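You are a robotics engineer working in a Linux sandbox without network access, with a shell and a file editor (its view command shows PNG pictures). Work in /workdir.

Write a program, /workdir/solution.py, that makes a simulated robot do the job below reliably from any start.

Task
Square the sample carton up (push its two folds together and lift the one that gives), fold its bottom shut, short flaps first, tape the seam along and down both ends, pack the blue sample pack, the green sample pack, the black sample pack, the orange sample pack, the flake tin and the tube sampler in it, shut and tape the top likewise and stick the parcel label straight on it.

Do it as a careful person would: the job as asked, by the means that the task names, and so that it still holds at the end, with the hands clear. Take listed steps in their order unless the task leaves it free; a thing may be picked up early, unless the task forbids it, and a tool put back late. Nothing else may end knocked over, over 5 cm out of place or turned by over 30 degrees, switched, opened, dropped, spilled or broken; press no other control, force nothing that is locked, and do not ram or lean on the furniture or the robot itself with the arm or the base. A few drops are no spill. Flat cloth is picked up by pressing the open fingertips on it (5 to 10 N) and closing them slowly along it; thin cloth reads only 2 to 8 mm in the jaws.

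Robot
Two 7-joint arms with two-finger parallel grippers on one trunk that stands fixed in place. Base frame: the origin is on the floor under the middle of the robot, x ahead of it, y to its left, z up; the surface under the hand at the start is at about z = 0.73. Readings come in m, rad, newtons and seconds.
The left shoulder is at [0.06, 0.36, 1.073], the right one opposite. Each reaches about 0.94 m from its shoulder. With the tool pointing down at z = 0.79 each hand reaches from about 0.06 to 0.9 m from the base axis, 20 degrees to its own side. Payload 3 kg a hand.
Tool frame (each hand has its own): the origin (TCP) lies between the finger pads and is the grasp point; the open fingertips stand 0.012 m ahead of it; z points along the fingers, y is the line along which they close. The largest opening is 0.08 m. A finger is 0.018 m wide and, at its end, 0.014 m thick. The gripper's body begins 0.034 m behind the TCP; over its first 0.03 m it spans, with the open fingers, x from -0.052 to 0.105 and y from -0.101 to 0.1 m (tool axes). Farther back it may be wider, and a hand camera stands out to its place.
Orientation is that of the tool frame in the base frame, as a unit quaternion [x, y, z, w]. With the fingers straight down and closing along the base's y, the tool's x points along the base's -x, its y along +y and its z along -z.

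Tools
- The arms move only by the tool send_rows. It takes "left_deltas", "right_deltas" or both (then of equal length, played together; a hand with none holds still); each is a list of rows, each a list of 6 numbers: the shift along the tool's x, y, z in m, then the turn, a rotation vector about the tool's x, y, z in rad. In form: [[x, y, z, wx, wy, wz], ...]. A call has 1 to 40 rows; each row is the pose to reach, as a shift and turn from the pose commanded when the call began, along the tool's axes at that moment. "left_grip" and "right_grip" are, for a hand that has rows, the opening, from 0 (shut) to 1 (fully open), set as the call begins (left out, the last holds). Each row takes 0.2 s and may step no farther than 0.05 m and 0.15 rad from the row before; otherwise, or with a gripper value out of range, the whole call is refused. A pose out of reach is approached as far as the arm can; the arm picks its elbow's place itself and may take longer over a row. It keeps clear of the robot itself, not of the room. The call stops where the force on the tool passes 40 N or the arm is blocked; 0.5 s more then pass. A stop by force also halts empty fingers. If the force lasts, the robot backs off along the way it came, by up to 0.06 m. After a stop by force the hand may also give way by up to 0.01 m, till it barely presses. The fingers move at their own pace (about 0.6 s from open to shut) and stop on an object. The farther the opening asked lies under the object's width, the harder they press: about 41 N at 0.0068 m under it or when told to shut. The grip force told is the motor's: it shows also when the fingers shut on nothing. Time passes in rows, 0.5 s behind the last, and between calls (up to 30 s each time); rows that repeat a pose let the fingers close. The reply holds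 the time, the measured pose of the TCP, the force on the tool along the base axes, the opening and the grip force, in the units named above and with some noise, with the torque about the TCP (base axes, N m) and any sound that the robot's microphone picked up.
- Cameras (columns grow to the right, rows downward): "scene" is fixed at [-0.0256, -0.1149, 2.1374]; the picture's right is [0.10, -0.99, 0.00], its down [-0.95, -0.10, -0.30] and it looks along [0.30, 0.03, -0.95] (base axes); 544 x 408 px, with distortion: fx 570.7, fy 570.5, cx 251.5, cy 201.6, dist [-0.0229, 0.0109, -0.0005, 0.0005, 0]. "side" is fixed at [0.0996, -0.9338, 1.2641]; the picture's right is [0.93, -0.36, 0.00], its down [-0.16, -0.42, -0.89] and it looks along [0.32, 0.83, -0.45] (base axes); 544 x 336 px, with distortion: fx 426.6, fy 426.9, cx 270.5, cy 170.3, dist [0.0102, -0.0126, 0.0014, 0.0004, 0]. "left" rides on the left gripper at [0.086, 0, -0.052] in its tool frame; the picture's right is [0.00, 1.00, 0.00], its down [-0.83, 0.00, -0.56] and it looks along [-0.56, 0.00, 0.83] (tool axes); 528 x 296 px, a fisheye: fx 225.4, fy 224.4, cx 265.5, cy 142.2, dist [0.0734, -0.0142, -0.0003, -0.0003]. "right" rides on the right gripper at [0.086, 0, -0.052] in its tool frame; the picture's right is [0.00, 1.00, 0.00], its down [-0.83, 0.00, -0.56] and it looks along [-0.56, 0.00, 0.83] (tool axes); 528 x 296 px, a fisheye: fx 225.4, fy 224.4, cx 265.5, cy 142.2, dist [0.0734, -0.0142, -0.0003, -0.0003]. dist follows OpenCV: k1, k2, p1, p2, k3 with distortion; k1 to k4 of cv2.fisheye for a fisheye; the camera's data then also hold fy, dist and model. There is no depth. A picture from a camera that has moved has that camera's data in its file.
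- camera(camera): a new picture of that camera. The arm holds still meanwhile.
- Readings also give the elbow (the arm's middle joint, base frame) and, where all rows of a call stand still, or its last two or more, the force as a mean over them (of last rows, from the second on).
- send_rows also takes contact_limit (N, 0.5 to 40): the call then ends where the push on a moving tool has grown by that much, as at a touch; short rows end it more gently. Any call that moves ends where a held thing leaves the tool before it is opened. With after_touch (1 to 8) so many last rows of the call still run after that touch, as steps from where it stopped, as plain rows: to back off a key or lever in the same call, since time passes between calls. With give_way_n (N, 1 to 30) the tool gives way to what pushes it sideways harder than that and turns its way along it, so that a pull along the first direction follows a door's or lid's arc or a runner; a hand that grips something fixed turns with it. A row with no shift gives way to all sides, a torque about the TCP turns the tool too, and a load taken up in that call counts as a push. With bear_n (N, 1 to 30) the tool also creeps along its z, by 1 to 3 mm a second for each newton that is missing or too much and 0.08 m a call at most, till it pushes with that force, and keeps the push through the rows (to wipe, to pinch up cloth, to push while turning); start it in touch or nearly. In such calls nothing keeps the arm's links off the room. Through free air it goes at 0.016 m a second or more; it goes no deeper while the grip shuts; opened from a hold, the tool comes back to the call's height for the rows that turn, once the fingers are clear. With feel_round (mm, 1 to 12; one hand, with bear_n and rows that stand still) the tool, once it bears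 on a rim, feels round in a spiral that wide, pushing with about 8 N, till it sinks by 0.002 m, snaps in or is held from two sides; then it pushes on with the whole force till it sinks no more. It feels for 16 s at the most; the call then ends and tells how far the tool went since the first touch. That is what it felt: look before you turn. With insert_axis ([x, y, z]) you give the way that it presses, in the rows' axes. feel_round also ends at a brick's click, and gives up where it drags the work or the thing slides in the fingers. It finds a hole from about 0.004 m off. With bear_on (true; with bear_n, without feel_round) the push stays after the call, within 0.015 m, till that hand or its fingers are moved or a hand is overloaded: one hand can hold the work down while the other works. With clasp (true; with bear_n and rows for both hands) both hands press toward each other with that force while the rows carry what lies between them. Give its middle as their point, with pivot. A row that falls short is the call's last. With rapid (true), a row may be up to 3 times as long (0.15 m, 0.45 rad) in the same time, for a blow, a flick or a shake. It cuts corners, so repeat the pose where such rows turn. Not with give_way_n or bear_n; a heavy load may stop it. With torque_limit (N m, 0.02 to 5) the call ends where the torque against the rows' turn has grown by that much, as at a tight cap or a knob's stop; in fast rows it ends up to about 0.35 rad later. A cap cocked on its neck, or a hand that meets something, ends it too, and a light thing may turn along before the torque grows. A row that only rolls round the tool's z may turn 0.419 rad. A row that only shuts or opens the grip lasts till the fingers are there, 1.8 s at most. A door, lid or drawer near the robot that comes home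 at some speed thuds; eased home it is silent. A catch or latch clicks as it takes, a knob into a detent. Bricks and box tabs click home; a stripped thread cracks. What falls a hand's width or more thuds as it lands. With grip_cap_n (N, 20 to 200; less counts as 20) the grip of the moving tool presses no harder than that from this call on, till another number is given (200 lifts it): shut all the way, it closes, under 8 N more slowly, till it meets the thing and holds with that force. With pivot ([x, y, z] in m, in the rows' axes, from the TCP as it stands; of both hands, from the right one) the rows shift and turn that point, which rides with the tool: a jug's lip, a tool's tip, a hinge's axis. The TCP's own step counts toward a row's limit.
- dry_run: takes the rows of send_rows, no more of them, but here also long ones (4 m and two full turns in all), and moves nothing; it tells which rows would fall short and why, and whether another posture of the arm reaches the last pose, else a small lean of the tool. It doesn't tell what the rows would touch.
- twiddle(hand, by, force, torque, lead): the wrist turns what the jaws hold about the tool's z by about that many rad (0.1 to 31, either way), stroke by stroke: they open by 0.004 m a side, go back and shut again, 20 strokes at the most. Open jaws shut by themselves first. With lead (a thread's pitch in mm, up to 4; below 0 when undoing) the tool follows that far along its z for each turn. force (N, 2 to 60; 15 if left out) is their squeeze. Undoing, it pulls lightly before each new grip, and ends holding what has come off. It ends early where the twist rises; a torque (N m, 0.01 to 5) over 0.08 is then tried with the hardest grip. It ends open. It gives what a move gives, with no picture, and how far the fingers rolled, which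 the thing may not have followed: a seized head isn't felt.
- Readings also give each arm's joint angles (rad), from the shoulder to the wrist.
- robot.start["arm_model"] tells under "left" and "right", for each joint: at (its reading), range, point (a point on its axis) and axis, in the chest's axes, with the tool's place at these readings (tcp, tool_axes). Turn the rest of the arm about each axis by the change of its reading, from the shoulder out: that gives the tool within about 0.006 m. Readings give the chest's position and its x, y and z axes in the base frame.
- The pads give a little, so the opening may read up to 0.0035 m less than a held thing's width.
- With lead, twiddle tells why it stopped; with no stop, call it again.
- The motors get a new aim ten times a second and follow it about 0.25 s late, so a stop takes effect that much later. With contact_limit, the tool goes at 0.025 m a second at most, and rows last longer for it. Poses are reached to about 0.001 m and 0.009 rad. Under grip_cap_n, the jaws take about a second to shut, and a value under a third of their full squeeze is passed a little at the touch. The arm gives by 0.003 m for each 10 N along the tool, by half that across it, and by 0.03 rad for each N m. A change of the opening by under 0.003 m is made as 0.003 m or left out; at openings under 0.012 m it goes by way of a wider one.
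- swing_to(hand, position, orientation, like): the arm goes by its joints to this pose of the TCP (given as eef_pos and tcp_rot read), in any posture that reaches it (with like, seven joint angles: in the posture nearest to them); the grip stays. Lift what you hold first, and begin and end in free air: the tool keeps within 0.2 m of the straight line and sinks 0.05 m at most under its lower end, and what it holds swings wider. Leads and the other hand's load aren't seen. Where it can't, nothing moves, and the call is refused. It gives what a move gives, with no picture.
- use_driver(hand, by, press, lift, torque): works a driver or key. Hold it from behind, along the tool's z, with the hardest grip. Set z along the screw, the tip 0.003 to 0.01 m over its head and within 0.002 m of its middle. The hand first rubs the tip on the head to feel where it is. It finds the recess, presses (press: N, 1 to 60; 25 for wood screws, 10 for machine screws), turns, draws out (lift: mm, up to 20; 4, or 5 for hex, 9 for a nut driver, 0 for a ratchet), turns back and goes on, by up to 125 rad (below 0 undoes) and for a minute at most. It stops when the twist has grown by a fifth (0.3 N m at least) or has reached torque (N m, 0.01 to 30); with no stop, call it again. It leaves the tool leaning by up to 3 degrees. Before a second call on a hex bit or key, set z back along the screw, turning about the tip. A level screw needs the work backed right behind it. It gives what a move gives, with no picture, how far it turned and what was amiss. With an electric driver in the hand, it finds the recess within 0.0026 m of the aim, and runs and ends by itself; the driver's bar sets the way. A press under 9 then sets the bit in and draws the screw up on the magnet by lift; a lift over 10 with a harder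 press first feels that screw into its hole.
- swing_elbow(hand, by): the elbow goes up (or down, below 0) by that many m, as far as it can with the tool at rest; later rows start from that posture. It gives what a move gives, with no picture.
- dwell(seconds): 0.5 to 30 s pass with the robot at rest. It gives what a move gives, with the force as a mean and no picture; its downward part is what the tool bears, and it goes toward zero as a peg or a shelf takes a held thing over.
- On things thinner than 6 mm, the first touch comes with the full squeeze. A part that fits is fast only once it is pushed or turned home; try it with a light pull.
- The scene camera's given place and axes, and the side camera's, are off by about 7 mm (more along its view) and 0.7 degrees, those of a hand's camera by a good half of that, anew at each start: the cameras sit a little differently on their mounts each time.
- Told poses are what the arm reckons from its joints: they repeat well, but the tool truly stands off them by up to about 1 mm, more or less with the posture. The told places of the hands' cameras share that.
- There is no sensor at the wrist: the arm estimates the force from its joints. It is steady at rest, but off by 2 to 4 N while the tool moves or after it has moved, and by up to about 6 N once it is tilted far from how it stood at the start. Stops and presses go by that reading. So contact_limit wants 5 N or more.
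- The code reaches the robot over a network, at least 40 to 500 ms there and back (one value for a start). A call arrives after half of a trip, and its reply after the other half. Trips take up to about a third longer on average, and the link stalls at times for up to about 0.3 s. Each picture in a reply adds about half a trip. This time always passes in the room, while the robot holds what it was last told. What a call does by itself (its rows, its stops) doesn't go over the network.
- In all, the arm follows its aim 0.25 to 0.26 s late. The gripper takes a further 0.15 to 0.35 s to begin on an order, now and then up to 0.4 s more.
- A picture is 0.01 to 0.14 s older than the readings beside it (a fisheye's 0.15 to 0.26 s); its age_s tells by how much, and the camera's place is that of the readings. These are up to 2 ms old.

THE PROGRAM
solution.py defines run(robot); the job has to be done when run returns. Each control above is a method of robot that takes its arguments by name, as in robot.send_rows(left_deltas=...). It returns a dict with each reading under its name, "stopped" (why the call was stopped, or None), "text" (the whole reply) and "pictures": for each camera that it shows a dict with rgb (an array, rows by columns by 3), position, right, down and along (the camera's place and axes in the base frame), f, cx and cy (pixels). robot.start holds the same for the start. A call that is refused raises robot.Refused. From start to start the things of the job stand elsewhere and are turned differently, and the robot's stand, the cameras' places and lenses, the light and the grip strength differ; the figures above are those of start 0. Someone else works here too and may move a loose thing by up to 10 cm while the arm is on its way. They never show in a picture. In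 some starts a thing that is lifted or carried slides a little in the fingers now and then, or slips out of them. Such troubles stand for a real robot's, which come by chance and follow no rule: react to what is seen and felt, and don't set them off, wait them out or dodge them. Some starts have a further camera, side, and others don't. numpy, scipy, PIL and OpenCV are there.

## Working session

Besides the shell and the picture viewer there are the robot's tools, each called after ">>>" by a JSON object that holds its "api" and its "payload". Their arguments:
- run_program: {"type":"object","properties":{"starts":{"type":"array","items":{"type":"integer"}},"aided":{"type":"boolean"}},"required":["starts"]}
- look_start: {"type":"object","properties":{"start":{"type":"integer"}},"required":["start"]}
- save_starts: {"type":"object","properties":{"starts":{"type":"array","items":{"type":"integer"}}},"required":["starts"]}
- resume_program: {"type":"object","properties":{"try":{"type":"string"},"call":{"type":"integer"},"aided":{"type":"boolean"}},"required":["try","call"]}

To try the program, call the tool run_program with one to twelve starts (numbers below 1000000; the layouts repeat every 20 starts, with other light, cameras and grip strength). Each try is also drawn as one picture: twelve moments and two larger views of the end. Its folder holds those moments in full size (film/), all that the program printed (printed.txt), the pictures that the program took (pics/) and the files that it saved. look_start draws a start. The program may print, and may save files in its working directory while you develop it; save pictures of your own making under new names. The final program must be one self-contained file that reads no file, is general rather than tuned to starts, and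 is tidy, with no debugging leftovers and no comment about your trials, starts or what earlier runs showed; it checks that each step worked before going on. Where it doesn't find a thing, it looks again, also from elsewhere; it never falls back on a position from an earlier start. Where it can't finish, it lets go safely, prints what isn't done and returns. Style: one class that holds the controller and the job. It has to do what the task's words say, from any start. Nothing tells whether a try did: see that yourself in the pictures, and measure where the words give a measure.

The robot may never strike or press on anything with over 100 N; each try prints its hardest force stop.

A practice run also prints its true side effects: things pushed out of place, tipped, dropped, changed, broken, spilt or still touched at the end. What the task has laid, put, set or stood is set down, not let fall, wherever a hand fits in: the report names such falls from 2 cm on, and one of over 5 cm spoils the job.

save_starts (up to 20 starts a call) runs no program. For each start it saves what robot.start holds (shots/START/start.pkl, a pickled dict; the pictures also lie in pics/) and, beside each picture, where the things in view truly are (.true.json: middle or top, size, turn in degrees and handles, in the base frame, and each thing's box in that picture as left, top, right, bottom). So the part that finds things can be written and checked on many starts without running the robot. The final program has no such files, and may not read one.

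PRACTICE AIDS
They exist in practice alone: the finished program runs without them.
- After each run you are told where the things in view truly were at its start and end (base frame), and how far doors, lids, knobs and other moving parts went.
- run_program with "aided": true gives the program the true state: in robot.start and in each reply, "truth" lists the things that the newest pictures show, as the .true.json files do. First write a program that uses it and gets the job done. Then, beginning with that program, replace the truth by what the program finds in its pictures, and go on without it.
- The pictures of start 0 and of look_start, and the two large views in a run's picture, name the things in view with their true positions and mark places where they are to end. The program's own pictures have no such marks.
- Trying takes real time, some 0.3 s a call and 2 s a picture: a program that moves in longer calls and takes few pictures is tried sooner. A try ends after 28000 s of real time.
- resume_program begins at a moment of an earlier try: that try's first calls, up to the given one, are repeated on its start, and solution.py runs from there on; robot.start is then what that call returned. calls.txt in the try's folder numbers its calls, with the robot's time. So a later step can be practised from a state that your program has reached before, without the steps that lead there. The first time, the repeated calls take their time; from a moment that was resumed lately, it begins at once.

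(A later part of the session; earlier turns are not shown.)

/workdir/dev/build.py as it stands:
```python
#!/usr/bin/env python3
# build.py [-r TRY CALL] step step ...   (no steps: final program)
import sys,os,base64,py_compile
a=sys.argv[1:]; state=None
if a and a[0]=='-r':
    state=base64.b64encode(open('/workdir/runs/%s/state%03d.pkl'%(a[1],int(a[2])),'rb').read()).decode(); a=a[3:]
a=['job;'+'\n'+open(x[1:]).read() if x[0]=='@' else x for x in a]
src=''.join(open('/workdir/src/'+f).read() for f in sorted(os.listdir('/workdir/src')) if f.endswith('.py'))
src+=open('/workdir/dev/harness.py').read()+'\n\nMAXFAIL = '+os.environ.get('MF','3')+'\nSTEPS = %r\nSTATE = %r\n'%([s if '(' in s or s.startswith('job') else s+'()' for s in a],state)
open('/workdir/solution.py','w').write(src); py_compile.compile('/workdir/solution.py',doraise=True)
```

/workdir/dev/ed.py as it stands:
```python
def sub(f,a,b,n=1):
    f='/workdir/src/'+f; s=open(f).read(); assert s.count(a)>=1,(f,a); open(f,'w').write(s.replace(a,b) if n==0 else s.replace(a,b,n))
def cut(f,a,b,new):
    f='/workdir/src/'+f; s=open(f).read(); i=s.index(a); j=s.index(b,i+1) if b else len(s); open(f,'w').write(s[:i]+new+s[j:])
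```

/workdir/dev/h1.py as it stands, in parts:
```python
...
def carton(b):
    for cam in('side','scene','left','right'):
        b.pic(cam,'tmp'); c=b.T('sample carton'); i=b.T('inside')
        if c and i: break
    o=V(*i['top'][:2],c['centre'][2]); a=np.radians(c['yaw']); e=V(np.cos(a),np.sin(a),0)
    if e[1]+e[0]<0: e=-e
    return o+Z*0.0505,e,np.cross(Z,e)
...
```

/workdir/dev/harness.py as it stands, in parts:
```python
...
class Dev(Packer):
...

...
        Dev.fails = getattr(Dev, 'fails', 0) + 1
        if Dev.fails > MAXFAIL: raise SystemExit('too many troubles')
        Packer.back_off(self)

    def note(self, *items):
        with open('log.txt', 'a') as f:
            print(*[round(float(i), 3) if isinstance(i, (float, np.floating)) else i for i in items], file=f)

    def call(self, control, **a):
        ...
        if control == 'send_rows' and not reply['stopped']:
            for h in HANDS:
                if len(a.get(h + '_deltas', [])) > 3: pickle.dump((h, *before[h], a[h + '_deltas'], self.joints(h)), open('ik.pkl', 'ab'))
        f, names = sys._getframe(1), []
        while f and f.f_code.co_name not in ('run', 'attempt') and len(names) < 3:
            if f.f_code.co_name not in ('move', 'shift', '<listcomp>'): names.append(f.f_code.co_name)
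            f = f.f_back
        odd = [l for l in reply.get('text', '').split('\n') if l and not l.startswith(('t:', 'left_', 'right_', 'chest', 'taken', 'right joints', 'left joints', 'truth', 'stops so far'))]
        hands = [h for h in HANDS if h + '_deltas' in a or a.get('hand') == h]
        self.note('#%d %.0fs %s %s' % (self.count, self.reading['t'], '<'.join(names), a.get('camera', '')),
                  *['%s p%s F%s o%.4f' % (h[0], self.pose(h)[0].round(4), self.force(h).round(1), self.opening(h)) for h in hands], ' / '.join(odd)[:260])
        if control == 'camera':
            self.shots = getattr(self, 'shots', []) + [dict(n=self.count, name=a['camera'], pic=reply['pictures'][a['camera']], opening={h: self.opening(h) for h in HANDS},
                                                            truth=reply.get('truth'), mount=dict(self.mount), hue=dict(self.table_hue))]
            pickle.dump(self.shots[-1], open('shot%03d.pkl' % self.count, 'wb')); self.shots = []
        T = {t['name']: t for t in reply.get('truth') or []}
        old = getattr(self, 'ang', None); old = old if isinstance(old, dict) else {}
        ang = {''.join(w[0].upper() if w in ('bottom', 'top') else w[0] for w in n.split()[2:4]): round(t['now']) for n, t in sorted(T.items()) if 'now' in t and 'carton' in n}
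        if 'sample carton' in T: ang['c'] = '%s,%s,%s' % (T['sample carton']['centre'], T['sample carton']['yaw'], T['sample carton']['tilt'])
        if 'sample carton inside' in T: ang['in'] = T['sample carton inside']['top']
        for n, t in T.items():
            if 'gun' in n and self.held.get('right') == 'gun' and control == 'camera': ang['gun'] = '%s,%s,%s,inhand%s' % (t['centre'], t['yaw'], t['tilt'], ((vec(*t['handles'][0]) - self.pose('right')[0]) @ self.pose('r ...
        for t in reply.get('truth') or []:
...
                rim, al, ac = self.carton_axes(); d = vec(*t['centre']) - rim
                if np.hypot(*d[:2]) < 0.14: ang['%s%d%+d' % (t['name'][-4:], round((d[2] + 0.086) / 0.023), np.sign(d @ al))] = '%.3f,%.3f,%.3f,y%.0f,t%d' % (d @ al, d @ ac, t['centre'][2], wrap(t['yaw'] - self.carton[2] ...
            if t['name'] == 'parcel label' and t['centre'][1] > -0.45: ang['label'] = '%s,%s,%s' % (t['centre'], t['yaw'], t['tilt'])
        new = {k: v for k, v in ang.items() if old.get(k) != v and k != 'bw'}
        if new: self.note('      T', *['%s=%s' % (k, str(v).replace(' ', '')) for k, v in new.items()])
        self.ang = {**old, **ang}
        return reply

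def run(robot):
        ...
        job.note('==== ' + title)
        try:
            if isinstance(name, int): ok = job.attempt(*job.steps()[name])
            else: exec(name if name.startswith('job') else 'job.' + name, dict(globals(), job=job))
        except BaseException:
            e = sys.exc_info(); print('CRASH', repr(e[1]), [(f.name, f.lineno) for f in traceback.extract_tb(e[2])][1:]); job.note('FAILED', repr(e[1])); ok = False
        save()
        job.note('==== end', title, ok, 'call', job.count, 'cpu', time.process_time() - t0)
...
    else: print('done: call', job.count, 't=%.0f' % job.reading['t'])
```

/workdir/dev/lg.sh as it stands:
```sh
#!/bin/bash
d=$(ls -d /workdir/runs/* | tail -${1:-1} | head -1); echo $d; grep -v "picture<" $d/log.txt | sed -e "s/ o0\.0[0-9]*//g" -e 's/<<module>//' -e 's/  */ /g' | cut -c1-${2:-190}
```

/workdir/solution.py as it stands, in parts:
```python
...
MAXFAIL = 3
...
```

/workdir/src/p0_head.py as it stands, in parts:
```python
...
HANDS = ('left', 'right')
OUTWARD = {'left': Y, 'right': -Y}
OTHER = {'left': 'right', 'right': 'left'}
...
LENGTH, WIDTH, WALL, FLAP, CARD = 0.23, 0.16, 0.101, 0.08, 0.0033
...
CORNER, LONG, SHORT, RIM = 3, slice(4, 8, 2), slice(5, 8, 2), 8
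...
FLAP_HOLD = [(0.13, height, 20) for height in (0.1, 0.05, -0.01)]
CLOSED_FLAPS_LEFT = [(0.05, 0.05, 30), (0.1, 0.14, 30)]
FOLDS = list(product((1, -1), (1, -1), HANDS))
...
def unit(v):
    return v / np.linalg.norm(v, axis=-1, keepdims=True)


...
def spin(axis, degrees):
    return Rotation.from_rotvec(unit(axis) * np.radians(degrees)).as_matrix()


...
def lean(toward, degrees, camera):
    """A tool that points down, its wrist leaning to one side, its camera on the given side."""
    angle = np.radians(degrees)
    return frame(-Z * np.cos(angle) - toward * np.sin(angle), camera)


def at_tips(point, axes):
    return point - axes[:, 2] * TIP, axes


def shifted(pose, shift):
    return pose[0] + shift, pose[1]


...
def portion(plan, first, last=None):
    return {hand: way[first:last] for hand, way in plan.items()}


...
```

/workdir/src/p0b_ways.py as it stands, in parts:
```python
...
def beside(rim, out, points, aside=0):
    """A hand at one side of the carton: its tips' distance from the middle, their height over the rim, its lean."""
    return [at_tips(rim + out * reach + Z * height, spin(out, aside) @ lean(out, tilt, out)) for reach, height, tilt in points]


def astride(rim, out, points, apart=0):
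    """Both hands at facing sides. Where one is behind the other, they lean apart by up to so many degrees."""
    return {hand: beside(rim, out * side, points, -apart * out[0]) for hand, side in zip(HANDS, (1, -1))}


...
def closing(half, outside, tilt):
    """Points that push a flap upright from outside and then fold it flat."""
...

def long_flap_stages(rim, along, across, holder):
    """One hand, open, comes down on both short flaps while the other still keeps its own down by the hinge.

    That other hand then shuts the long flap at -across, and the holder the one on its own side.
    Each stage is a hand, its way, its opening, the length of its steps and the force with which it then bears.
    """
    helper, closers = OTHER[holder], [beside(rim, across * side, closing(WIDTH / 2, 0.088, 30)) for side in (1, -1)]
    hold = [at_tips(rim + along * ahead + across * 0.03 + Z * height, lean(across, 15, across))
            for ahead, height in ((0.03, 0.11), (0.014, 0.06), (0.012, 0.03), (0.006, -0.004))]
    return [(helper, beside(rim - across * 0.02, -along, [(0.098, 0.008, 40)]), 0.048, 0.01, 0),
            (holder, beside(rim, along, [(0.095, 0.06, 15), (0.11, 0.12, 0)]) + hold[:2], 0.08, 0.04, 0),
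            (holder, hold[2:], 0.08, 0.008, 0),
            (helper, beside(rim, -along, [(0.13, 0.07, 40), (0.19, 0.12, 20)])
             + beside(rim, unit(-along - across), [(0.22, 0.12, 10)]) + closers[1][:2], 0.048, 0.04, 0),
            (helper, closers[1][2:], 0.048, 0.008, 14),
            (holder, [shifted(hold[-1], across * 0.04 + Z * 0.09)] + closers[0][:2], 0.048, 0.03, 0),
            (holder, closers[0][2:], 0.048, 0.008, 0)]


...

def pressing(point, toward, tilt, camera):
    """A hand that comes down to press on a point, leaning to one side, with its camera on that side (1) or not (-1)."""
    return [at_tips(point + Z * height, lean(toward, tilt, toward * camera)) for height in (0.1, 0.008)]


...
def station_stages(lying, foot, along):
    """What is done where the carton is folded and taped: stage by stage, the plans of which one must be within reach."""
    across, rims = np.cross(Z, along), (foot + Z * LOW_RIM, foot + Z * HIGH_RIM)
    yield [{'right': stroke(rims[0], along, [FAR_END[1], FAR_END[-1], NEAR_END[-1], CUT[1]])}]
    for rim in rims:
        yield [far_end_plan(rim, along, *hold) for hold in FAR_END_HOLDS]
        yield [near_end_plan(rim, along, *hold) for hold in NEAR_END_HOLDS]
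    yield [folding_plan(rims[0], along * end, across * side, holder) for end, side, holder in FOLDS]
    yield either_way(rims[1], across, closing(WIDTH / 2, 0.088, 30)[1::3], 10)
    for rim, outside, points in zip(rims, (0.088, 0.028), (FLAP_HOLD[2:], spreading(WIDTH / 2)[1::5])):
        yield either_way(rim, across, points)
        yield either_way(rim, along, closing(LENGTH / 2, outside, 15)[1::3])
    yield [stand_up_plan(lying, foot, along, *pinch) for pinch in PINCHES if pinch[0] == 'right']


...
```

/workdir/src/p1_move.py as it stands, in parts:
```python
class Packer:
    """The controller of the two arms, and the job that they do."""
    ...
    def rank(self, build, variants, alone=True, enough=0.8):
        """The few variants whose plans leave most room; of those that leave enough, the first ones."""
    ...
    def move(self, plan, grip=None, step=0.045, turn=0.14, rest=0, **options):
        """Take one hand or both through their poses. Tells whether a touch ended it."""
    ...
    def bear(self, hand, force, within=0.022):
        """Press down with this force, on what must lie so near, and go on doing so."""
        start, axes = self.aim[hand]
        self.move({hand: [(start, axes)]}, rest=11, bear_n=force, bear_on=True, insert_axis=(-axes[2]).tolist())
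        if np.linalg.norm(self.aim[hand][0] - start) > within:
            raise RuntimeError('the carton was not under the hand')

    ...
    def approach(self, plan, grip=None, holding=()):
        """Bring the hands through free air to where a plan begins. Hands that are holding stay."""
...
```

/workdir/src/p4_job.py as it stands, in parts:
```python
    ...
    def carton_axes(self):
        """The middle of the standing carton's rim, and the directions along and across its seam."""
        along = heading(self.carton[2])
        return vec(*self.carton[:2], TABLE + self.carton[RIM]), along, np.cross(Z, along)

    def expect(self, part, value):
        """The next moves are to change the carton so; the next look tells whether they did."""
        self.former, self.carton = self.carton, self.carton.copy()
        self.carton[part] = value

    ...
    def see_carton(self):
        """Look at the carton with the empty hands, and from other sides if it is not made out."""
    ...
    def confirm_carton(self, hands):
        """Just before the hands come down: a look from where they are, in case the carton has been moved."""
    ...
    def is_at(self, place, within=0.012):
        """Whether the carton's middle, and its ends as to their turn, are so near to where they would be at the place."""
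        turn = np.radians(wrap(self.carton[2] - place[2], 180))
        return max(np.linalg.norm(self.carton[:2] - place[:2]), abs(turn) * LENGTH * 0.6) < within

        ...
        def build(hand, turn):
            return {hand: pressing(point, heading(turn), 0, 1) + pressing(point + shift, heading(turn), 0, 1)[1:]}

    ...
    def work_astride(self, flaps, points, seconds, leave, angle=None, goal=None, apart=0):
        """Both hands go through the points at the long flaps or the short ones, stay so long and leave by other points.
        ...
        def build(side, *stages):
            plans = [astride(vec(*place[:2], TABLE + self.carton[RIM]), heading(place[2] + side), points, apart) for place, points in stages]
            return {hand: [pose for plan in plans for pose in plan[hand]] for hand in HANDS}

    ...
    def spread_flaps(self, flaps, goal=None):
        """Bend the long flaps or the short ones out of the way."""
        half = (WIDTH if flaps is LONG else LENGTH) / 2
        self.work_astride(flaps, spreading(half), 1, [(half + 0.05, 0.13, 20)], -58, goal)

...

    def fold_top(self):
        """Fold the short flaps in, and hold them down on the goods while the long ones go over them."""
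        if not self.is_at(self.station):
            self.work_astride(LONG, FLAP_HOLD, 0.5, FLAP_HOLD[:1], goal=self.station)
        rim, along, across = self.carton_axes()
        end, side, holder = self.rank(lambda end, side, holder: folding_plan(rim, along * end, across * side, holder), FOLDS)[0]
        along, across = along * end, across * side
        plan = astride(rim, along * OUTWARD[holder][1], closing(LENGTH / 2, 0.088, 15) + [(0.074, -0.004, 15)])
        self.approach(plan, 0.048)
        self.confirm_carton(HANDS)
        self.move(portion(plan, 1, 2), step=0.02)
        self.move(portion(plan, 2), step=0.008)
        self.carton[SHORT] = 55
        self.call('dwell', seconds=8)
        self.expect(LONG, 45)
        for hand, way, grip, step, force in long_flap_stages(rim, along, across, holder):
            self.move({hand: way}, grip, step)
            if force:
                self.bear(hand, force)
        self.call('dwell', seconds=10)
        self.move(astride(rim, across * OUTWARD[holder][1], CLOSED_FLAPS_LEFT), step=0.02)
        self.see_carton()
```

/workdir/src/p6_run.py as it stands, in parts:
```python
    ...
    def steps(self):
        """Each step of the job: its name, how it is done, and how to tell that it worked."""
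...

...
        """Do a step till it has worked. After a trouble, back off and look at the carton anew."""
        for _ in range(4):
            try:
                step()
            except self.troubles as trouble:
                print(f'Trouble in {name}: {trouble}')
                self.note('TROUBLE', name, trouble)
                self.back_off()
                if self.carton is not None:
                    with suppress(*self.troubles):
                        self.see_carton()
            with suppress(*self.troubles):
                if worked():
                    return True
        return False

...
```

```bash
cd /workdir; ls runs/069_start6 | tr '\n' ' '; dev/lg.sh 1 230 | grep -v "elbow\|^rank\|grip_gently" | awk '/==== 13/,0' | cut -c1-230 | head -150
```

```text
calls.txt film film.png ik.pkl log.txt pics printed.txt shot171.pkl shot172.pkl shot179.pkl shot180.pkl shot187.pkl shot188.pkl shot195.pkl shot196.pkl shot200.pkl shot203.pkl shot214.pkl shot220.pkl shot222.pkl shot231.pkl shot237.pkl shot239.pkl shot248.pkl shot254.pkl shot256.pkl shot270.pkl shot271.pkl shot276.pkl shot278.pkl shot280.pkl shot289.pkl shot295.pkl shot297.pkl shot306.pkl shot312.pkl shot314.pkl shot323.pkl shot329.pkl shot331.pkl shot332.pkl shot339.pkl shot340.pkl shot342.pkl shot343.pkl shot359.pkl shot360.pkl shot362.pkl shot363.pkl shot370.pkl shot371.pkl shot374.pkl shot375.pkl shot391.pkl shot392.pkl shot394.pkl shot395.pkl shot402.pkl shot403.pkl shot406.pkl shot407.pkl shot419.pkl shot420.pkl shot423.pkl shot424.pkl shot439.pkl shot440.pkl solution.py state180.pkl state196.pkl state220.pkl state237.pkl state254.pkl state295.pkl state312.pkl state329.pkl state440.pkl ==== 13 packing the orange sample pack
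#255 559s glide<approach<take_goods l p[0.6118 0.1649 0.8955] F[-2.4 -0.7 0.7] 
 T pack0+1=0.051,0.000,0.749,y1,t0 pack0-1=-0.040,-0.002,0.749,y-0,t0 pack1+1=0.044,0.000,0.772,y1,t0
orange sample pack [ 0.6126 0.1686 89.2753] 0.923 0.871 0.474
#257 561s take_goods<pack l p[0.6128 0.1653 0.7951] F[-2.2 -0.6 -0.2] 
#258 563s take_goods<pack l p[0.6129 0.1651 0.7632] F[-1.6 0.3 0.5] 
#262 571s take_goods<pack l p[0.6131 0.1655 0.7853] F[-0.8 -0.4 0.2] 
#263 572s take_goods<pack l p[0.613 0.1646 0.9368] F[-3. 1.1 -0.7] stopped in row 6 (left hand): the held thing left the tool; the commanded pose is now the measured one
TROUBLE packing the orange sample pack stopped in row 6 (left hand): the held thing left the tool; the commanded pose is now the measured one
#264 574s back_off<back_off l p[0.6121 0.1577 1.0159] F[-1.1 0. -1.1] 
#265 576s back_off<back_off r p[ 0.4201 -0.5 1.1787] F[-0.3 0.1 3.3] 
#266 577s glide<rise<park l p[0.612 0.1575 1.0803] F[-1.6 -0.2 -1.7] 
#267 580s glide<park<back_off l p[0.4204 0.5005 1.1 ] F[-1.6 -0.2 -0.7] 
#268 582s glide<park<back_off r p[ 0.4199 -0.5003 1.1003] F[ 0.9 -1.9 3.4] 
#269 586s glide<begin<look l p[ 0.364 -0.0256 1.0513] F[ 0.5 -0.3 -0.4] r p[ 0.3682 -0.2443 1.0509] F[ 0.8 -2.4 1.8] 
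carton [ 0.4317 -0.1367 14.0932 89.8887 -61.9178 -56.075 -62.5718 -58.2243 0.104 ] 0.722
#272 587s glide<rise<park r p[ 0.3684 -0.244 1.0799] F[ 0.3 -1.7 1.3] 
 T pack0+1=0.050,0.003,0.749,y1,t0 pack0-1=-0.041,-0.000,0.749,y-0,t0 pack1+1=0.043,0.002,0.772,y1,t0
#273 589s glide<park<approach r p[ 0.4195 -0.5012 1.1008] F[-0.1 -0.8 3.9] 
#274 591s glide<approach<over_stack l p[ 0.4197 -0.1401 0.9822] F[-2.6 0. 0.7] 
carton [ 0.4302 -0.1356 14.1301 91.0224 -57.3346 -58.1769 -62.3091 -52.1592 0.104 ] 0.822
orange sample pack [ 0.458 -0.1494 13.7662] 0.283 0.403 0.0
#277 595s glide<begin<look l p[0.489 0.1897 0.9725] F[-1.7 0.3 1.4] 
 T pack0+1=0.052,0.001,0.749,y1,t0 pack0-1=-0.040,-0.002,0.749,y-0,t0 pack1+1=0.044,0.001,0.772,y1,t0
orange sample pack [ 0.6034 0.1645 91.1258] 0.813 0.732 0.424
#279 597s glide<approach<take_goods l p[0.6031 0.1599 0.8952] F[-2.9 -0.2 0.2] 
orange sample pack [ 0.6056 0.164 90.872 ] 0.931 0.823 0.491
#281 598s take_goods<pack l p[0.6063 0.1601 0.7949] F[-2.3 0.4 -0.2] 
#282 600s take_goods<pack l p[0.6064 0.16 0.7635] F[-1.1 0. -0.3] 
#286 608s take_goods<pack l p[0.6064 0.1603 0.7848] F[-2.2 -1.1 -0.8] 
#287 610s take_goods<pack l p[0.605 0.1608 0.9852] F[-2.2 -0.7 -1.1] 
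#288 612s glide<approach<over_stack l p[ 0.4192 -0.1379 0.9827] F[-0.1 1.2 -0.7] 
 T pack10-1=-0.015,0.002,0.973,y-0,t20
 T pack10-1=-0.015,0.002,0.972,y-0,t20
carton [ 0.4299 -0.1356 14.4159 89.9815 -57.3346 -57.0501 -63.2515 -56.4244 0.104 ] 0.901
#290 614s pack l p[ 0.4126 -0.141 0.8521] F[-1.6 0.9 0.6] 
 T pack0-1=-0.039,-0.002,0.749,y-0,t0 pack1+1=0.045,0.001,0.772,y1,t0 pack4-1=-0.021,0.001,0.842,y-0,t20
#291 618s pack l p[ 0.4008 -0.1435 0.7919] F[-0.6 0.8 0.6] 
 T pack1-1=-0.034,0.001,0.782,y-0,t20
short [-0.0003 -0.0004 -0.0002]
#292 620s squeeze<release<pack l p[ 0.4009 -0.1436 0.792 ] F[-0.6 -0.2 1. ] 
 T pack1+1=0.054,0.000,0.772,y1,t0 pack1-1=-0.040,0.002,0.772,y-0,t0
#293 622s pack l p[ 0.4183 -0.1385 0.9833] F[-2.1 0.9 -0.4] 
#294 623s glide<approach<over_stack l p[ 0.418 -0.1388 0.9826] F[-2.8 0.8 -0.3] 
carton [ 0.4304 -0.1357 14.1667 91.0049 -57.5505 -58.6396 -62.5801 -51.9683 0.104 ] 0.828
orange sample pack [ 0.3879 -0.1424 103.588 ] 0.902 1.0 0.478
==== end 13 packing the orange sample pack True call 295 cpu 2.299
==== 14 packing the flake tin
#296 626s glide<approach<take_goods l p[0.4034 0.2915 0.895 ] F[-2.3 -1.1 -0.6] 
 T pack0+1=0.051,0.001,0.749,y1,t0 pack0-1=-0.040,-0.002,0.749,y-0,t0 pack1+1=0.053,0.001,0.772,y1,t0
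flake tin [ 0.398 0.2882 -0.7176] 0.754 0.796 0.822
#298 628s take_goods<pack l p[0.4029 0.2883 0.7973] F[0.9 0. 0.1] 
#299 630s take_goods<pack l p[0.4034 0.2882 0.7651] F[0.1 0. 1. ] 
#303 637s take_goods<pack l p[0.4024 0.2882 0.7869] F[-1.5 1.4 0.4] 
#304 639s take_goods<pack l p[0.402 0.2873 0.9862] F[-0.7 -1.5 -1.6] 
#305 642s glide<approach<over_stack l p[ 0.4446 -0.1337 0.9838] F[-1. -1. -0.4] 
 T tin10+1=0.019,0.000,0.973,y1,t24
carton [ 0.4326 -0.1355 14.3252 90.3908 -57.5505 -58.4811 -64.4374 -52.0572 0.104 ] 0.863
#307 644s pack l p[ 0.4535 -0.1292 0.8778] F[-2.2 0. -1.6] 
 T pack0+1=0.049,0.001,0.749,y1,t0 pack0-1=-0.042,-0.001,0.749,y-0,t0 pack1+1=0.051,0.001,0.772,y1,t0 pack1-1=-0.042,0.002,0.772,y-0,t0 tin5+1=0.027,0.003,0.867,y1,t24
#308 647s pack l p[ 0.4655 -0.1268 0.8172] F[-1.3 -0.5 -0.2] 
 T tin3+1=0.039,0.002,0.807,y1,t24
short [ 0.0008 0.0006 -0.0001]
#309 649s squeeze<release<pack l p[ 0.4648 -0.1269 0.8169] F[-2.1 -1. 0.4] 
 T pack1+1=0.052,0.001,0.772,y1,t0 tin2+1=0.040,0.002,0.795,y1,t0
#310 652s pack l p[ 0.4476 -0.1309 0.9853] F[-1.5 -0.1 -0.2] 
#311 652s glide<approach<over_stack l p[ 0.4475 -0.1311 0.9848] F[-1.5 0.1 -0.5] 
carton [ 0.4307 -0.1351 14.3294 89.3093 -59.2864 -54.7413 -64.0663 -52.003 0.104 ] 0.719
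flake tin [ 0.4709 -0.1211 107.0364] 0.726 0.613 0.806
==== end 14 packing the flake tin True call 312 cpu 0.763
==== 15 packing the tube sampler
#313 656s glide<approach<take_goods l p[0.5531 0.2903 0.9046] F[-1.4 -0.5 -0.4] 
 T pack0+1=0.051,0.001,0.749,y1,t0 pack0-1=-0.040,-0.002,0.749,y-0,t0 pack1+1=0.054,-0.000,0.772,y1,t0 pack1-1=-0.041,0.001,0.772,y-0,t0 tin2+1=0.042,0.001,0.795,y1,t0
tube sampler [ 0.5491 0.2877 -0.5763] 1.082 0.883 0.202
#315 658s take_goods<pack l p[0.5537 0.2883 0.8055] F[-1.9 -0.1 -0.5] 
#316 660s take_goods<pack l p[0.5538 0.2885 0.7734] F[-0.5 -0.8 0.1] 
#320 666s take_goods<pack l p[0.5535 0.2881 0.795 ] F[-0.3 0. -1.6] 
#321 668s take_goods<pack l p[0.5539 0.2876 0.9955] F[-0.5 0.2 -1.4] 
#322 672s glide<approach<over_stack l p[ 0.4219 -0.1376 0.9887] F[-1.5 0. 0.7] 
 T pler10-1=-0.015,0.002,0.973,y-0,t20
carton [ 0.4297 -0.1359 14.2357 90.2512 -59.2864 -53.6495 -63.1347 -56.4204 0.104 ] 0.88
#324 673s pack l p[ 0.4157 -0.14 0.8817] F[-1. 0.8 0.6] 
 T pack0+1=0.052,0.001,0.749,y1,t0 pack0-1=-0.039,-0.001,0.749,y-0,t0 pack1+1=0.055,0.000,0.772,y1,t0 pack1-1=-0.040,0.002,0.772,y-0,t0 tin2+1=0.043,0.001,0.795,y1,t0 pler5-1=-0.020,0.002,0.867,y-0,t20
#325 677s pack l p[ 0.404 -0.143 0.8224] F[-1.7 0.2 0.9] 
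 T pler3-1=-0.032,0.001,0.807,y-0,t20
short [ 0.0001 -0.0005 -0.0002]
#326 679s squeeze<release<pack l p[ 0.4041 -0.1429 0.8223] F[-1.7 0.2 1. ] 
 T pler2-1=-0.040,0.002,0.800,y-0,t0
#327 681s pack l p[ 0.4225 -0.1387 0.9893] F[-1.5 -0.4 -0.4] 
#328 682s glide<approach<over_stack l p[ 0.4219 -0.1389 0.9897] F[-1. 0.9 0.7] 
carton [ 0.4305 -0.1356 14.1118 91.0522 -57.6936 -54.9695 -62.4093 -51.8185 0.104 ] 0.837
tube sampler [ 0.3889 -0.1417 104.6386] 1.018 0.686 0.209
==== end 15 packing the tube sampler True call 329 cpu 0.736
==== 16 shutting the top
#330 686s glide<approach<work_astride l p[ 0.3985 -0.0054 0.9446] F[ 0.6 -0.5 0.1] r p[ 0.4632 -0.2656 0.9437] F[-0.1 -0.6 1.3] 
 T pack0+1=0.051,0.001,0.749,y1,t0 pack0-1=-0.040,-0.002,0.749,y-0,t0 pack1+1=0.054,0.000,0.772,y1,t0 tin2+1=0.042,0.001,0.795,y1,t0
carton [ 0.4295 -0.1364 14.3999 89.2083 -60.8042 -55.9165 -61.7436 -53.9617 0.104 ] 0.557 [ 0.4295 -0.1364 14.3999 89.2083 -60.8042 -55.9165 -61.7436 -53.9617 0.104 ] 0.557
#333 688s work_astride<fold_top l p[ 0.3972 -0.0057 0.8967] F[-0.6 -1.9 -0.8] r p[ 0.463 -0.2655 0.8953] F[ 0. -1.5 1. ] 
#334 690s work_astride<fold_top l p[ 0.3974 -0.0053 0.8374] F[-0.6 -1.4 3.1] r p[ 0.4635 -0.2653 0.8363] F[-2.2 -1.7 5.5] 
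 T bT=-104 fT=-101
#335 691s work_astride<fold_top 
#336 696s work_astride<fold_top l p[0.394 0.0404 0.8365] F[-0.4 -0.6 2.3] r p[ 0.5666 -0.1664 0.8359] F[-0.9 -2.8 4.4] 
 T fT=-102 c=[0.429,-0.003,0.782],40.0,90 in=[0.481,-0.066,0.738] pack0+1=0.049,-0.001,0.749,y0,t0 pack0-1=-0.043,-0.002,0.749,y0,t0 pack1+1=0.052,-0.000,0.772,y0,t0 pack1-1=-0.044,0.001,0.772,y0,t0 tin2+1=0.040,-0.000,0.795,y1,t0
#337 698s work_astride<fold_top l p[0.3942 0.0406 0.9452] F[ 0. -0.5 -1.2] r p[ 0.567 -0.1659 0.9449] F[-0.2 -1.9 0.5] 
 T bT=-61 fT=-60 c=[0.429,-0.002,0.782],40.0,90 in=[0.481,-0.065,0.738] pack0+1=0.050,0.000,0.749,y0,t0 pack0-1=-0.042,-0.002,0.749,y0,t0 pack1+1=0.052,-0.000,0.772,y1,t0 pack1-1=-0.043,0.002,0.772,y0,t0 tin2+1=0.041,0.001,0.795,y
#338 700s glide<begin<look l p[0.4173 0.0481 1.0529] F[-0.5 -0.5 -1.4] r p[ 0.4178 -0.1726 1.0522] F[ 0.2 -1.2 1.1] 
carton [ 0.48 -0.065 39.8795 89.6419 -62.1959 -54.6379 -63.2706 -56.4197 0.104 ] 0.717
carton [ 0.4339 -0.1351 10.1599 91.0615 -51.3091 -62.7829 -64.1198 -53.2567 0.104 ] 0.078 [ 0.48 -0.065 39.8705 89.6485 -62.1971 -54.643 -63.2858 -56.4316 0.104 ] 0.714
#341 705s glide<approach<fold_top l p[0.6362 0.0662 0.9661] F[-0.4 -0.1 -0.8] r p[ 0.3228 -0.1956 0.9655] F[-0.2 -2.6 1.7] 
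 T pack0+1=0.052,0.001,0.749,y0,t0 pack0-1=-0.040,-0.001,0.749,y0,t0 pack1+1=0.054,0.001,0.772,y1,t0 pack1-1=-0.041,0.003,0.772,y0,t0 tin2+1=0.043,0.002,0.795,y1,t0 pler2-1=-0.040,0.002,0.800,y0,t0
carton [ 0.4802 -0.0645 39.764 89.5565 -63.8071 -57.2047 -66.4928 -57.0576 0.104 ] 0.697
#344 707s fold_top l p[0.6368 0.0656 0.8761] F[-0.5 -0.3 0.7] r p[ 0.3232 -0.1962 0.8766] F[-0.2 -1. 2.3] 
#345 713s fold_top l p[ 0.5384 -0.0177 0.8426] F[-3.5 -2.5 4.4] r p[ 0.422 -0.1141 0.8438] F[2.8 0.3 5.9] 
 T lT=92 rT=94 c=[0.429,-0.003,0.782],40.0,90 pack0+1=0.051,0.000,0.749,y0,t0 pack0-1=-0.041,-0.001,0.749,y0,t0 pack1+1=0.053,-0.000,0.772,y0,t0 pack1-1=-0.041,0.002,0.772,y-1,t0 tin2+1=0.043,0.001,0.795,y0,t0 pler2-1=-0.041,0.002
#346 721s fold_top 
 T pack0-1=-0.041,-0.001,0.748,y0,t0 pack1-1=-0.041,0.002,0.771,y-1,t0 pler2-1=-0.041,0.002,0.799,y0,t0
#347 722s fold_top l p[0.549 0.0173 0.852 ] F[ 1.7 -2.2 3.8] 
 T lT=93 rT=66 c=[0.428,-0.002,0.782],40.0,90 pack0+1=0.052,0.002,0.749,y1,t0 pack0-1=-0.040,-0.000,0.748,y0,t0 pack1+1=0.055,0.002,0.772,y1,t0 pack1-1=-0.041,0.003,0.771,y0,t0 tin2+1=0.044,0.002,0.795,y1,t0 pler2-1=-0.039,0.003,0
#348 727s fold_top r p[ 0.4909 -0.0999 0.9066] F[-1.2 -0.2 1.7] 
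 T lT=52 rT=65 c=[0.427,0.0,0.782],39.0,90 pack0+1=0.051,0.003,0.749,y0,t0 pack0-1=-0.041,0.002,0.749,y-1,t0 pack1+1=0.054,0.003,0.772,y0,t0 pack1-1=-0.041,0.006,0.771,y-1,t0 tin2+1=0.043,0.005,0.795,y0,t0 pler2-1=-0.040,0.005,0.7
#349 730s fold_top r p[ 0.497 -0.0956 0.8438] F[-3.1 -2.7 8.7] 
 T lT=91 rT=86 c=[0.435,0.005,0.782],40.0,90 pack0+1=0.062,0.003,0.749,y1,t0 pack0-1=-0.032,0.001,0.749,y0,t0 pack1+1=0.065,0.003,0.772,y1,t0 pack1-1=-0.032,0.004,0.771,y0,t0 tin2+1=0.054,0.004,0.795,y1,t0 pler2-1=-0.031,0.004,0.7
#350 734s fold_top l p[0.3718 0.0642 0.8745] F[ 0.5 -1.8 0.6] 
 T bT=-62 lT=92 pack0+1=0.063,0.003,0.749,y1,t0 pack0-1=-0.031,0.001,0.749,y0,t0
#351 740s fold_top l p[ 0.4537 -0.0338 0.8498] F[-3.2 4.2 -0.2] 
 T fT=7 rT=72 c=[0.483,-0.035,0.782],33.0,90 in=[0.528,-0.103,0.738] pack0+1=0.065,-0.064,0.749,y-6,t0 pack0-1=-0.030,-0.055,0.749,y-7,t0 pack1+1=0.068,-0.064,0.772,y-6,t0 pack1-1=-0.029,-0.052,0.771,y-7,t0 tin2+1=0.057,-0.062,0.7
#352 742s bear<fold_top l p[ 0.4545 -0.0336 0.8382] F[-5.3 6.7 15.4] 
 T fT=5 lT=91 rT=71 c=[0.483,-0.036,0.782],34.0,90 in=[0.529,-0.104,0.738] pack0-1=-0.030,-0.056,0.748,y-6,t0 pack1+1=0.067,-0.065,0.772,y-5,t0 pack1-1=-0.029,-0.052,0.771,y-6,t0 tin2+1=0.056,-0.062,0.795,y-5,t0 pler2-1=-0.029,-0.
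#353 745s fold_top r p[ 0.5877 -0.1961 0.8773] F[-0.7 -1.4 1.6] 
 T bT=-61 lT=62 rT=58 c=[0.484,-0.037,0.782],34.0,90 in=[0.53,-0.105,0.738] pack0+1=0.065,-0.065,0.749,y-5,t0 pack0-1=-0.030,-0.057,0.748,y-6,t0 pack1+1=0.068,-0.066,0.772,y-5,t0 pack1-1=-0.028,-0.054,0.771,y-6,t0 tin2+1=0.057,-0.
#354 751s fold_top r p[ 0.5066 -0.0966 0.8521] F[ 0.1 -2. 5. ] 
 T fT=2 lT=85 rT=57 c=[0.481,-0.044,0.782],35.0,90 in=[0.528,-0.112,0.738] pack0+1=0.059,-0.069,0.749,y-5,t0 pack0-1=-0.036,-0.061,0.749,y-6,t0 pack1+1=0.061,-0.069,0.772,y-5,t0 pack1-1=-0.036,-0.059,0.771,y-6,t0 tin2+1=0.051,-0.0
#355 762s fold_top 
 T pack0-1=-0.036,-0.061,0.749,y-5,t0 pack1-1=-0.036,-0.059,0.772,y-6,t0 tin2+1=0.051,-0.067,0.795,y-4,t0 pler2-1=-0.035,-0.058,0.800,y-6,t0
#356 764s fold_top l p[0.413 0.0122 0.9631] F[ 0.3 -2.2 0. ] r p[ 0.5487 -0.1474 0.9856] F[-1.5 -2.3 1.9] 
 T fT=-8 lT=52 rT=53 c=[0.481,-0.045,0.782],35.0,90 pack0+1=0.058,-0.069,0.749,y-5,t0 pack0-1=-0.036,-0.063,0.749,y-5,t0 pack1+1=0.062,-0.070,0.772,y-4,t0 pack1-1=-0.035,-0.059,0.772,y-5,t0 pler2-1=-0.035,-0.059,0.800,y-5,t0
#357 767s glide<begin<look l p[0.4177 0.039 1.0341] F[-1.3 -0.4 0.2] r p[ 0.4166 -0.1746 1.0548] F[-0.5 -0.6 2.2] 
carton [ 0.4854 -0.0681 43.5671 88.2511 27.1236 55. 45.1792 63.0625 0.104 ] 0.132 [ 0.5248 -0.1103 34.9018 89.3384 56.8995 53.0103 44.9139 55. 0.104 ] 0.339
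carton [ 0.4802 -0.0458 34.1265 89.4033 -91.9569 55. -67.4529 55. 0.104 ] 0.156 [ 0.5259 -0.1122 34.4889 89.9685 -60.8102 55. -52.9428 55. 0.104 ] 0.535
#361 773s glide<approach<work_astride l p[ 0.449 -0.0019 0.945 ] F[-1.5 0.1 -0.6] r p[ 0.6012 -0.2233 0.9448] F[-0.2 -0.5 1.2] 
 T pack0+1=0.053,0.001,0.749,y1,t0 pack0-1=-0.041,-0.001,0.749,y1,t0 pack1+1=0.057,0.001,0.772,y2,t0 pack1-1=-0.041,0.003,0.772,y1,t0 tin2+1=0.046,0.003,0.795,y2,t0 pler2-1=-0.041,0.003,0.800,y1,t0
carton [ 0.5296 -0.1125 34.4477 90.8142 -61.3754 55. -52.8003 55. 0.104 ] 0.381 [ 0.5296 -0.1125 34.4477 90.8142 -61.3754 55. -52.8003 55. 0.104 ] 0.381
#364 775s work_astride<fold_top l p[ 0.4498 -0.0022 0.8959] F[ 0.2 -0.6 0.3] r p[ 0.6018 -0.2223 0.8951] F[-0.5 -1.6 2.1] 
#365 777s work_astride<fold_top l p[ 0.4498 -0.0019 0.8357] F[-0.3 0.3 -0.8] r p[ 0.6018 -0.2228 0.8362] F[-1.6 -2.7 6.4] 
 T bT=-103 c=[0.481,-0.045,0.783],35.0,90 pack0+1=0.054,0.002,0.749,y1,t0 pack0-1=-0.041,0.000,0.749,y1,t0 pack1+1=0.056,0.002,0.772,y2,t0
#366 778s work_astride<fold_top 
#367 781s work_astride<fold_top l p[0.3952 0.0397 0.8358] F[ 1.2 -1.4 -0.4] r p[ 0.5678 -0.1656 0.8366] F[ 0.1 -4.2 6. ] 
 T c=[0.434,0.001,0.783],39.0,90 in=[0.486,-0.062,0.738] pack0+1=0.057,-0.001,0.749,y0,t0 pack0-1=-0.039,-0.001,0.749,y-1,t0 pack1+1=0.059,-0.001,0.772,y0,t0 pack1-1=-0.039,0.002,0.772,y-1,t0 tin2+1=0.047,0.001,0.795,y0,t0 pler2-1
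#368 783s work_astride<fold_top l p[0.396 0.0399 0.9453] F[ 0.2 -0.2 -0.4] r p[ 0.5674 -0.1654 0.9457] F[-1.9 0.4 0.2] 
 T bT=-61 c=[0.433,0.002,0.782],39.0,90 in=[0.485,-0.062,0.738] pack0+1=0.056,-0.000,0.749,y0,t0 pack0-1=-0.039,0.000,0.749,y-1,t0 pack1+1=0.059,0.000,0.772,y0,t0 pack1-1=-0.039,0.003,0.772,y-1,t0 tin2+1=0.048,0.001,0.795,y0,t0 pl
```

```bash
cd /workdir
python3 - <<'E'
exec(open('/workdir/dev/ed.py').read())
cut('p0b_ways.py','def long_flap_stages','def pressing','''def long_flap_stages(rim, along, across, end, side, holder):
    """One hand, open, comes down on both short flaps while the other still keeps its own down by the hinge.

    That holder is tilted, to bear on the stack with the tin and spare the tube. The other hand then shuts the long
    flap that faces it, and the holder the one on its own side.
    Each stage is a hand, its way, its opening, the length of its steps and the force with which it then bears.
    """
    axes = spin(across, 8.5) @ lean(across * side, 15, across * side)
    along, across, helper = along * end, across * side, OTHER[holder]
    closers = [beside(rim, out, closing(WIDTH / 2, 0.088, 30)) for out in (across, -across)]
    hold = [at_tips(rim + along * ahead + across * 0.036 + Z * height, axes)
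            for ahead, height in ((0.03, 0.11), (0.014, 0.068), (0.01, 0.03), (0.002, -0.008))]
    return [(helper, beside(rim - across * 0.02, -along, [(0.098, 0.003, 40)]), 0.048, 0.01, 0),
            (holder, beside(rim, along, [(0.095, 0.06, 15), (0.11, 0.12, 0)]) + hold[:2], 0.08, 0.04, 0),
            (holder, hold[2:], 0.08, 0.008, 20),
            (helper, beside(rim, -along, [(0.13, 0.07, 40), (0.19, 0.12, 20)])
             + beside(rim, unit(-along - across), [(0.22, 0.12, 10)]) + closers[1][:2], 0.048, 0.04, 0),
            (helper, closers[1][2:], 0.048, 0.008, 18),
            (holder, [shifted(hold[-1], across * 0.04 + Z * 0.09)] + closers[0][:2], 0.048, 0.03, 0),
            (holder, closers[0][2:], 0.048, 0.008, 0)]


def folding_plan(rim, along, across, end, side, holder):
    """The chief poses of both hands from the short top flaps to the long ones."""
    plan = astride(rim, along * end * OUTWARD[holder][1], [(0.074, 0, 15)])
    poses = {hand: way[0] for hand, way in plan.items()}
    for hand, way, _, step, _ in long_flap_stages(rim, along, across, end, side, holder):
        for poses[hand] in way[-1:] if step < 0.02 else way[-3::2]:
            plan = {each: plan[each] + [pose] for each, pose in poses.items()}
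    return plan


''')
sub('p0b_ways.py',"[folding_plan(rims[0], along * end, across * side, holder) for end, side, holder in FOLDS]","[folding_plan(rims[0], along, across, *fold) for fold in FOLDS]")
cut('p4_job.py','    def fold_top',None,'''    def fold_top(self):
        """Fold the short flaps in, and hold them down on the goods while the long ones go over them."""
        if self.carton[SHORT].max() > 0:
            self.spread_flaps(LONG, self.station)
        elif not self.is_at(self.station):
            self.work_astride(LONG, FLAP_HOLD, 0.5, FLAP_HOLD[:1], goal=self.station)
        rim, along, across = self.carton_axes()
        end, side, holder = self.rank(partial(folding_plan, rim, along, across), FOLDS)[0]
        plan = astride(rim, along * end * OUTWARD[holder][1], closing(LENGTH / 2, 0.088, 15) + [(0.074, -0.004, 15)])
        self.approach(plan, 0.048)
        self.confirm_carton(HANDS)
        self.move(portion(plan, 1, 2), step=0.02)
        self.move(portion(plan, 2), step=0.008)
        self.carton[SHORT] = 55
        self.call('dwell', seconds=8)
        self.expect(LONG, 45)
        for hand, way, grip, step, force in long_flap_stages(rim, along, across, end, side, holder):
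            self.move({hand: way}, grip, step)
            if force:
                self.bear(hand, force)
        self.call('dwell', seconds=10)
        self.move(astride(rim, across * side * OUTWARD[holder][1], CLOSED_FLAPS_LEFT), step=0.02)
        self.see_carton()

''')
s=open('/workdir/dev/harness.py').read()
s=s.replace("            if t['name'] in ('sample pack', 'flake tin', 'tube sampler') and self.goods:","            if t['name'] in ('sample pack', 'flake tin', 'tube sampler') and self.goods and (names[:1] == ['squeeze'] or names[:1] == ['bear']):")
s=s.replace("hands = [h for h in HANDS if h + '_deltas' in a or a.get('hand') == h]","hands = [h for h in HANDS if h + '_deltas' in a or a.get('hand') == h or abs(self.force(h)).max() > 8]")
s=s.replace("        if not ok: print('FAILED', title, 'call', job.count); break","        if not ok: print('FAILED', title, 'call', job.count); break")
s=s.replace("    def back_off(self):","    def attempt(self, name, step, worked):\n        def checked():\n            ok = worked()\n            if not ok:\n                self.note('NOT WORKED', name); Dev.misses = getattr(Dev, 'misses', 0) + 1\n                if Dev.misses > MAXFAIL: raise SystemExit('too many misses')\n            return ok\n        return Packer.attempt(self, name, step, checked)\n\n    def back_off(self):")
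open('/workdir/dev/harness.py','w').write(s)
E
MF=0 python3 dev/build.py -r 069_start6 329 16-19
```

```text
(no output)
```

>>> {"api": "resume_program", "payload": {"try": "069_start6", "call": 329, "aided": true}}

```text
start 6: the program ran to its end; ended at 737 s after 21 calls; force stops 0; side effects: wj carton left top is still touched; wj carton back top is still touched; wj carton right top is still touched; picture: runs/070_start6/film.png
truly, at the start (base frame, m): sample carton middle [0.462, -0.043, 0.732], turned -86.0 degrees; sample pack middle [0.351, 0.16, 0.752], turned 0.0 degrees; sample carton inside top [0.417, -0.046, 0.813], turned -86.0 degrees; sample pack middle [0.439, 0.16, 0.752], turned 0.0 degrees; sample pack middle [0.527, 0.16, 0.752], turned 0.0 degrees; sample pack middle [0.615, 0.16, 0.752], turned 0.0 degrees; flake tin middle [0.402, 0.282, 0.753], turned -90.0 degrees; tube sampler middle [0.552, 0.282, 0.757], turned -90.0 degrees; parcel label middle [0.527, -0.57, 0.805], turned -89.0 degrees; sample board middle [0.482, 0.212, 0.735], turned -90.0 degrees; sample carton back top flap middle [0.564, -0.196, 0.741], turned to 0.1 degrees (shut 90.0, open 0.0); sample carton back wall middle [0.473, -0.202, 0.741], turned to 178.0 degrees (shut 90.0, open 0.0); red tape gun middle [0.509, -0.404, 0.759], turned -8.0 degrees; sample carton right wall middle [0.475, -0.237, 0.735], turned to 2.0 degrees (shut 90.0, open 0.0); muslin middle [0.663, 0.44, 0.752], its own corners [[0.67, 0.476, 0.731], [0.763, 0.472, 0.75], [0.599, 0.44, 0.772], [0.529, 0.456, 0.735]], 20% lying open; sample carton back bottom flap middle [0.382, -0.209, 0.741], turned to 0.1 degrees (shut 90.0, open 0.0)
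truly, at the end (base frame, m): sample carton middle [0.43, 0.001, 0.782], turned 41.0 degrees; sample pack middle [0.52, -0.027, 0.749], turned 40.0 degrees; sample pack middle [0.449, -0.089, 0.749], turned 41.0 degrees; sample pack middle [0.514, -0.032, 0.772], turned 40.0 degrees; sample pack middle [0.612, 0.166, 0.752], turned -1.0 degrees; flake tin middle [0.402, 0.288, 0.753], turned -90.0 degrees; tube sampler middle [0.552, 0.287, 0.757], turned -90.0 degrees; parcel label middle [0.527, -0.57, 0.805], turned -89.0 degrees; sample carton right top flap middle [0.546, -0.008, 0.809], turned to 119.7 degrees (shut 90.0, open 0.0); sample carton back wall middle [0.537, -0.123, 0.782], turned to 90.2 degrees (shut 90.0, open 0.0); sample carton right wall middle [0.573, 0.015, 0.782], turned to 89.8 degrees (shut 90.0, open 0.0); sample carton back bottom flap middle [0.511, -0.092, 0.732], turned to 90.0 degrees (shut 90.0, open 0.0); sample carton back top flap middle [0.563, -0.154, 0.834], turned to -89.0 degrees (shut 90.0, open 0.0); sample carton left top flap middle [0.424, -0.112, 0.814], turned to 111.7 degrees (shut 90.0, open 0.0); sample carton left bottom flap middle [0.426, -0.11, 0.735], turned to 89.7 degrees (shut 90.0, open 0.0); sample carton right bottom flap middle [0.542, -0.011, 0.735], turned to 89.7 degrees (shut 90.0, open 0.0)
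truly, parts that move: sample carton back top flap turns from 90 (shut) to 0 (open) degrees: 0.1 at the start, -103.8 to 1 on the way, -89 at the end; sample carton back wall turns from 90 (shut) to 0 (open) degrees: 178 at the start, 90.2 to 178 on the way, 90.2 at the end; sample carton right wall turns from 90 (shut) to 0 (open) degrees: 2 at the start, 2 to 89.8 on the way, 89.8 at the end; sample carton back bottom flap turns from 90 (shut) to 0 (open) degrees: 0.1 at the start, 0.1 to 90.1 on the way, 90 at the end; sample carton front top flap turns from 90 (shut) to 0 (open) degrees: -0.5 at the start, -102.8 to -0.5 on the way, -60.5 at the end; sample carton left top flap turns from 90 (shut) to 0 (open) degrees: 0.1 at the start, -99.6 to 111.7 on the way, 111.7 at the end; sample carton right top flap turns from 90 (shut) to 0 (open) degrees: -0 at the start, -98.6 to 119.7 on the way, 119.7 at the end; sample carton left wall turns from 90 (shut) to 0 (open) degrees: 89.8 at the start, 89.8 to 89.8 on the way, 89.8 at the end
Trouble in shutting the top: the carton was not under the hand
CRASH SystemExit('too many troubles') [('attempt', 1631), ('attempt', 1599), ('back_off', 1635)]
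FAILED 16 shutting the top call 350
```

```bash
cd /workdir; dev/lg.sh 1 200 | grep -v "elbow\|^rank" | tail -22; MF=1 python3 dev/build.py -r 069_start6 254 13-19
```

```text
#338 705s glide<begin<look l p[0.4179 0.047 1.0527] F[-0.5 -1.2 -0.9] r p[ 0.4187 -0.1727 1.0521] F[ 0.2 -0.9 0.7] 
 T in=[0.483,-0.064,0.738]
carton [ 0.4812 -0.0635 40.0709 89.9161 -62.127 -54.1995 -63.9708 -56.2085 0.104 ] 0.7
carton [ 0.4316 -0.1388 11.8541 93.7945 -53.9994 -62.262 -63.6107 -55.9408 0.104 ] 0.073 [ 0.4812 -0.0635 40.0679 89.9198 -62.1293 -54.1976 -63.9693 -56.2064 0.104 ] 0.7
#341 709s glide<approach<fold_top l p[0.6378 0.0682 0.9653] F[-1.6 -0.9 0.6] r p[ 0.3245 -0.1953 0.9668] F[-0.6 -0.8 2.6] 
carton [ 0.4817 -0.0635 39.9679 90.0833 -63.5219 -56.3273 -64.0844 -56.7231 0.104 ] 0.769
#344 711s fold_top l p[0.6373 0.0683 0.8771] F[-0.5 -0.6 0.6] r p[ 0.3251 -0.1949 0.8755] F[-2. -1.2 2.8] 
#345 717s fold_top l p[ 0.5386 -0.0158 0.844 ] F[-3.8 -2.7 5.6] r p[ 0.4244 -0.1122 0.8437] F[1.8 1.9 6.3] 
 T lT=92 rT=91 c=[0.43,-0.002,0.782],40.0,90 in=[0.482,-0.065,0.738]
#346 726s fold_top 
 T rT=92
#347 727s fold_top l p[0.549 0.0186 0.8494] F[-1.8 -1.9 8.8] 
 T lT=93 rT=77 c=[0.429,0.0,0.782],41.0,90 in=[0.483,-0.062,0.738]
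#348 732s fold_top r p[ 0.4974 -0.1015 0.913 ] F[-2.2 -0.7 2.7] 
 T fT=-60 lT=52 rT=78 in=[0.482,-0.062,0.738]
#349 734s fold_top r p[ 0.5069 -0.0943 0.8389] F[-2. -3.7 7.4] 
 T bT=-68 lT=90 rT=101 c=[0.43,0.001,0.782],41.0,90 in=[0.483,-0.061,0.738]
#350 737s bear<fold_top r p[ 0.5082 -0.094 0.8136] F[-0.9 -0.9 10.9] 
 T bT=-89 lT=112 rT=120 in=[0.484,-0.061,0.738] pack0+1=0.053,0.003,0.749,y-0,t0 pack0-1=-0.041,0.001,0.749,y1,t0 pack1+1=0.045,0.003,0.772,y-0,t0
TROUBLE shutting the top the carton was not under the hand
FAILED SystemExit('too many troubles')
==== end 16 shutting the top False call 350 cpu 2.278
```

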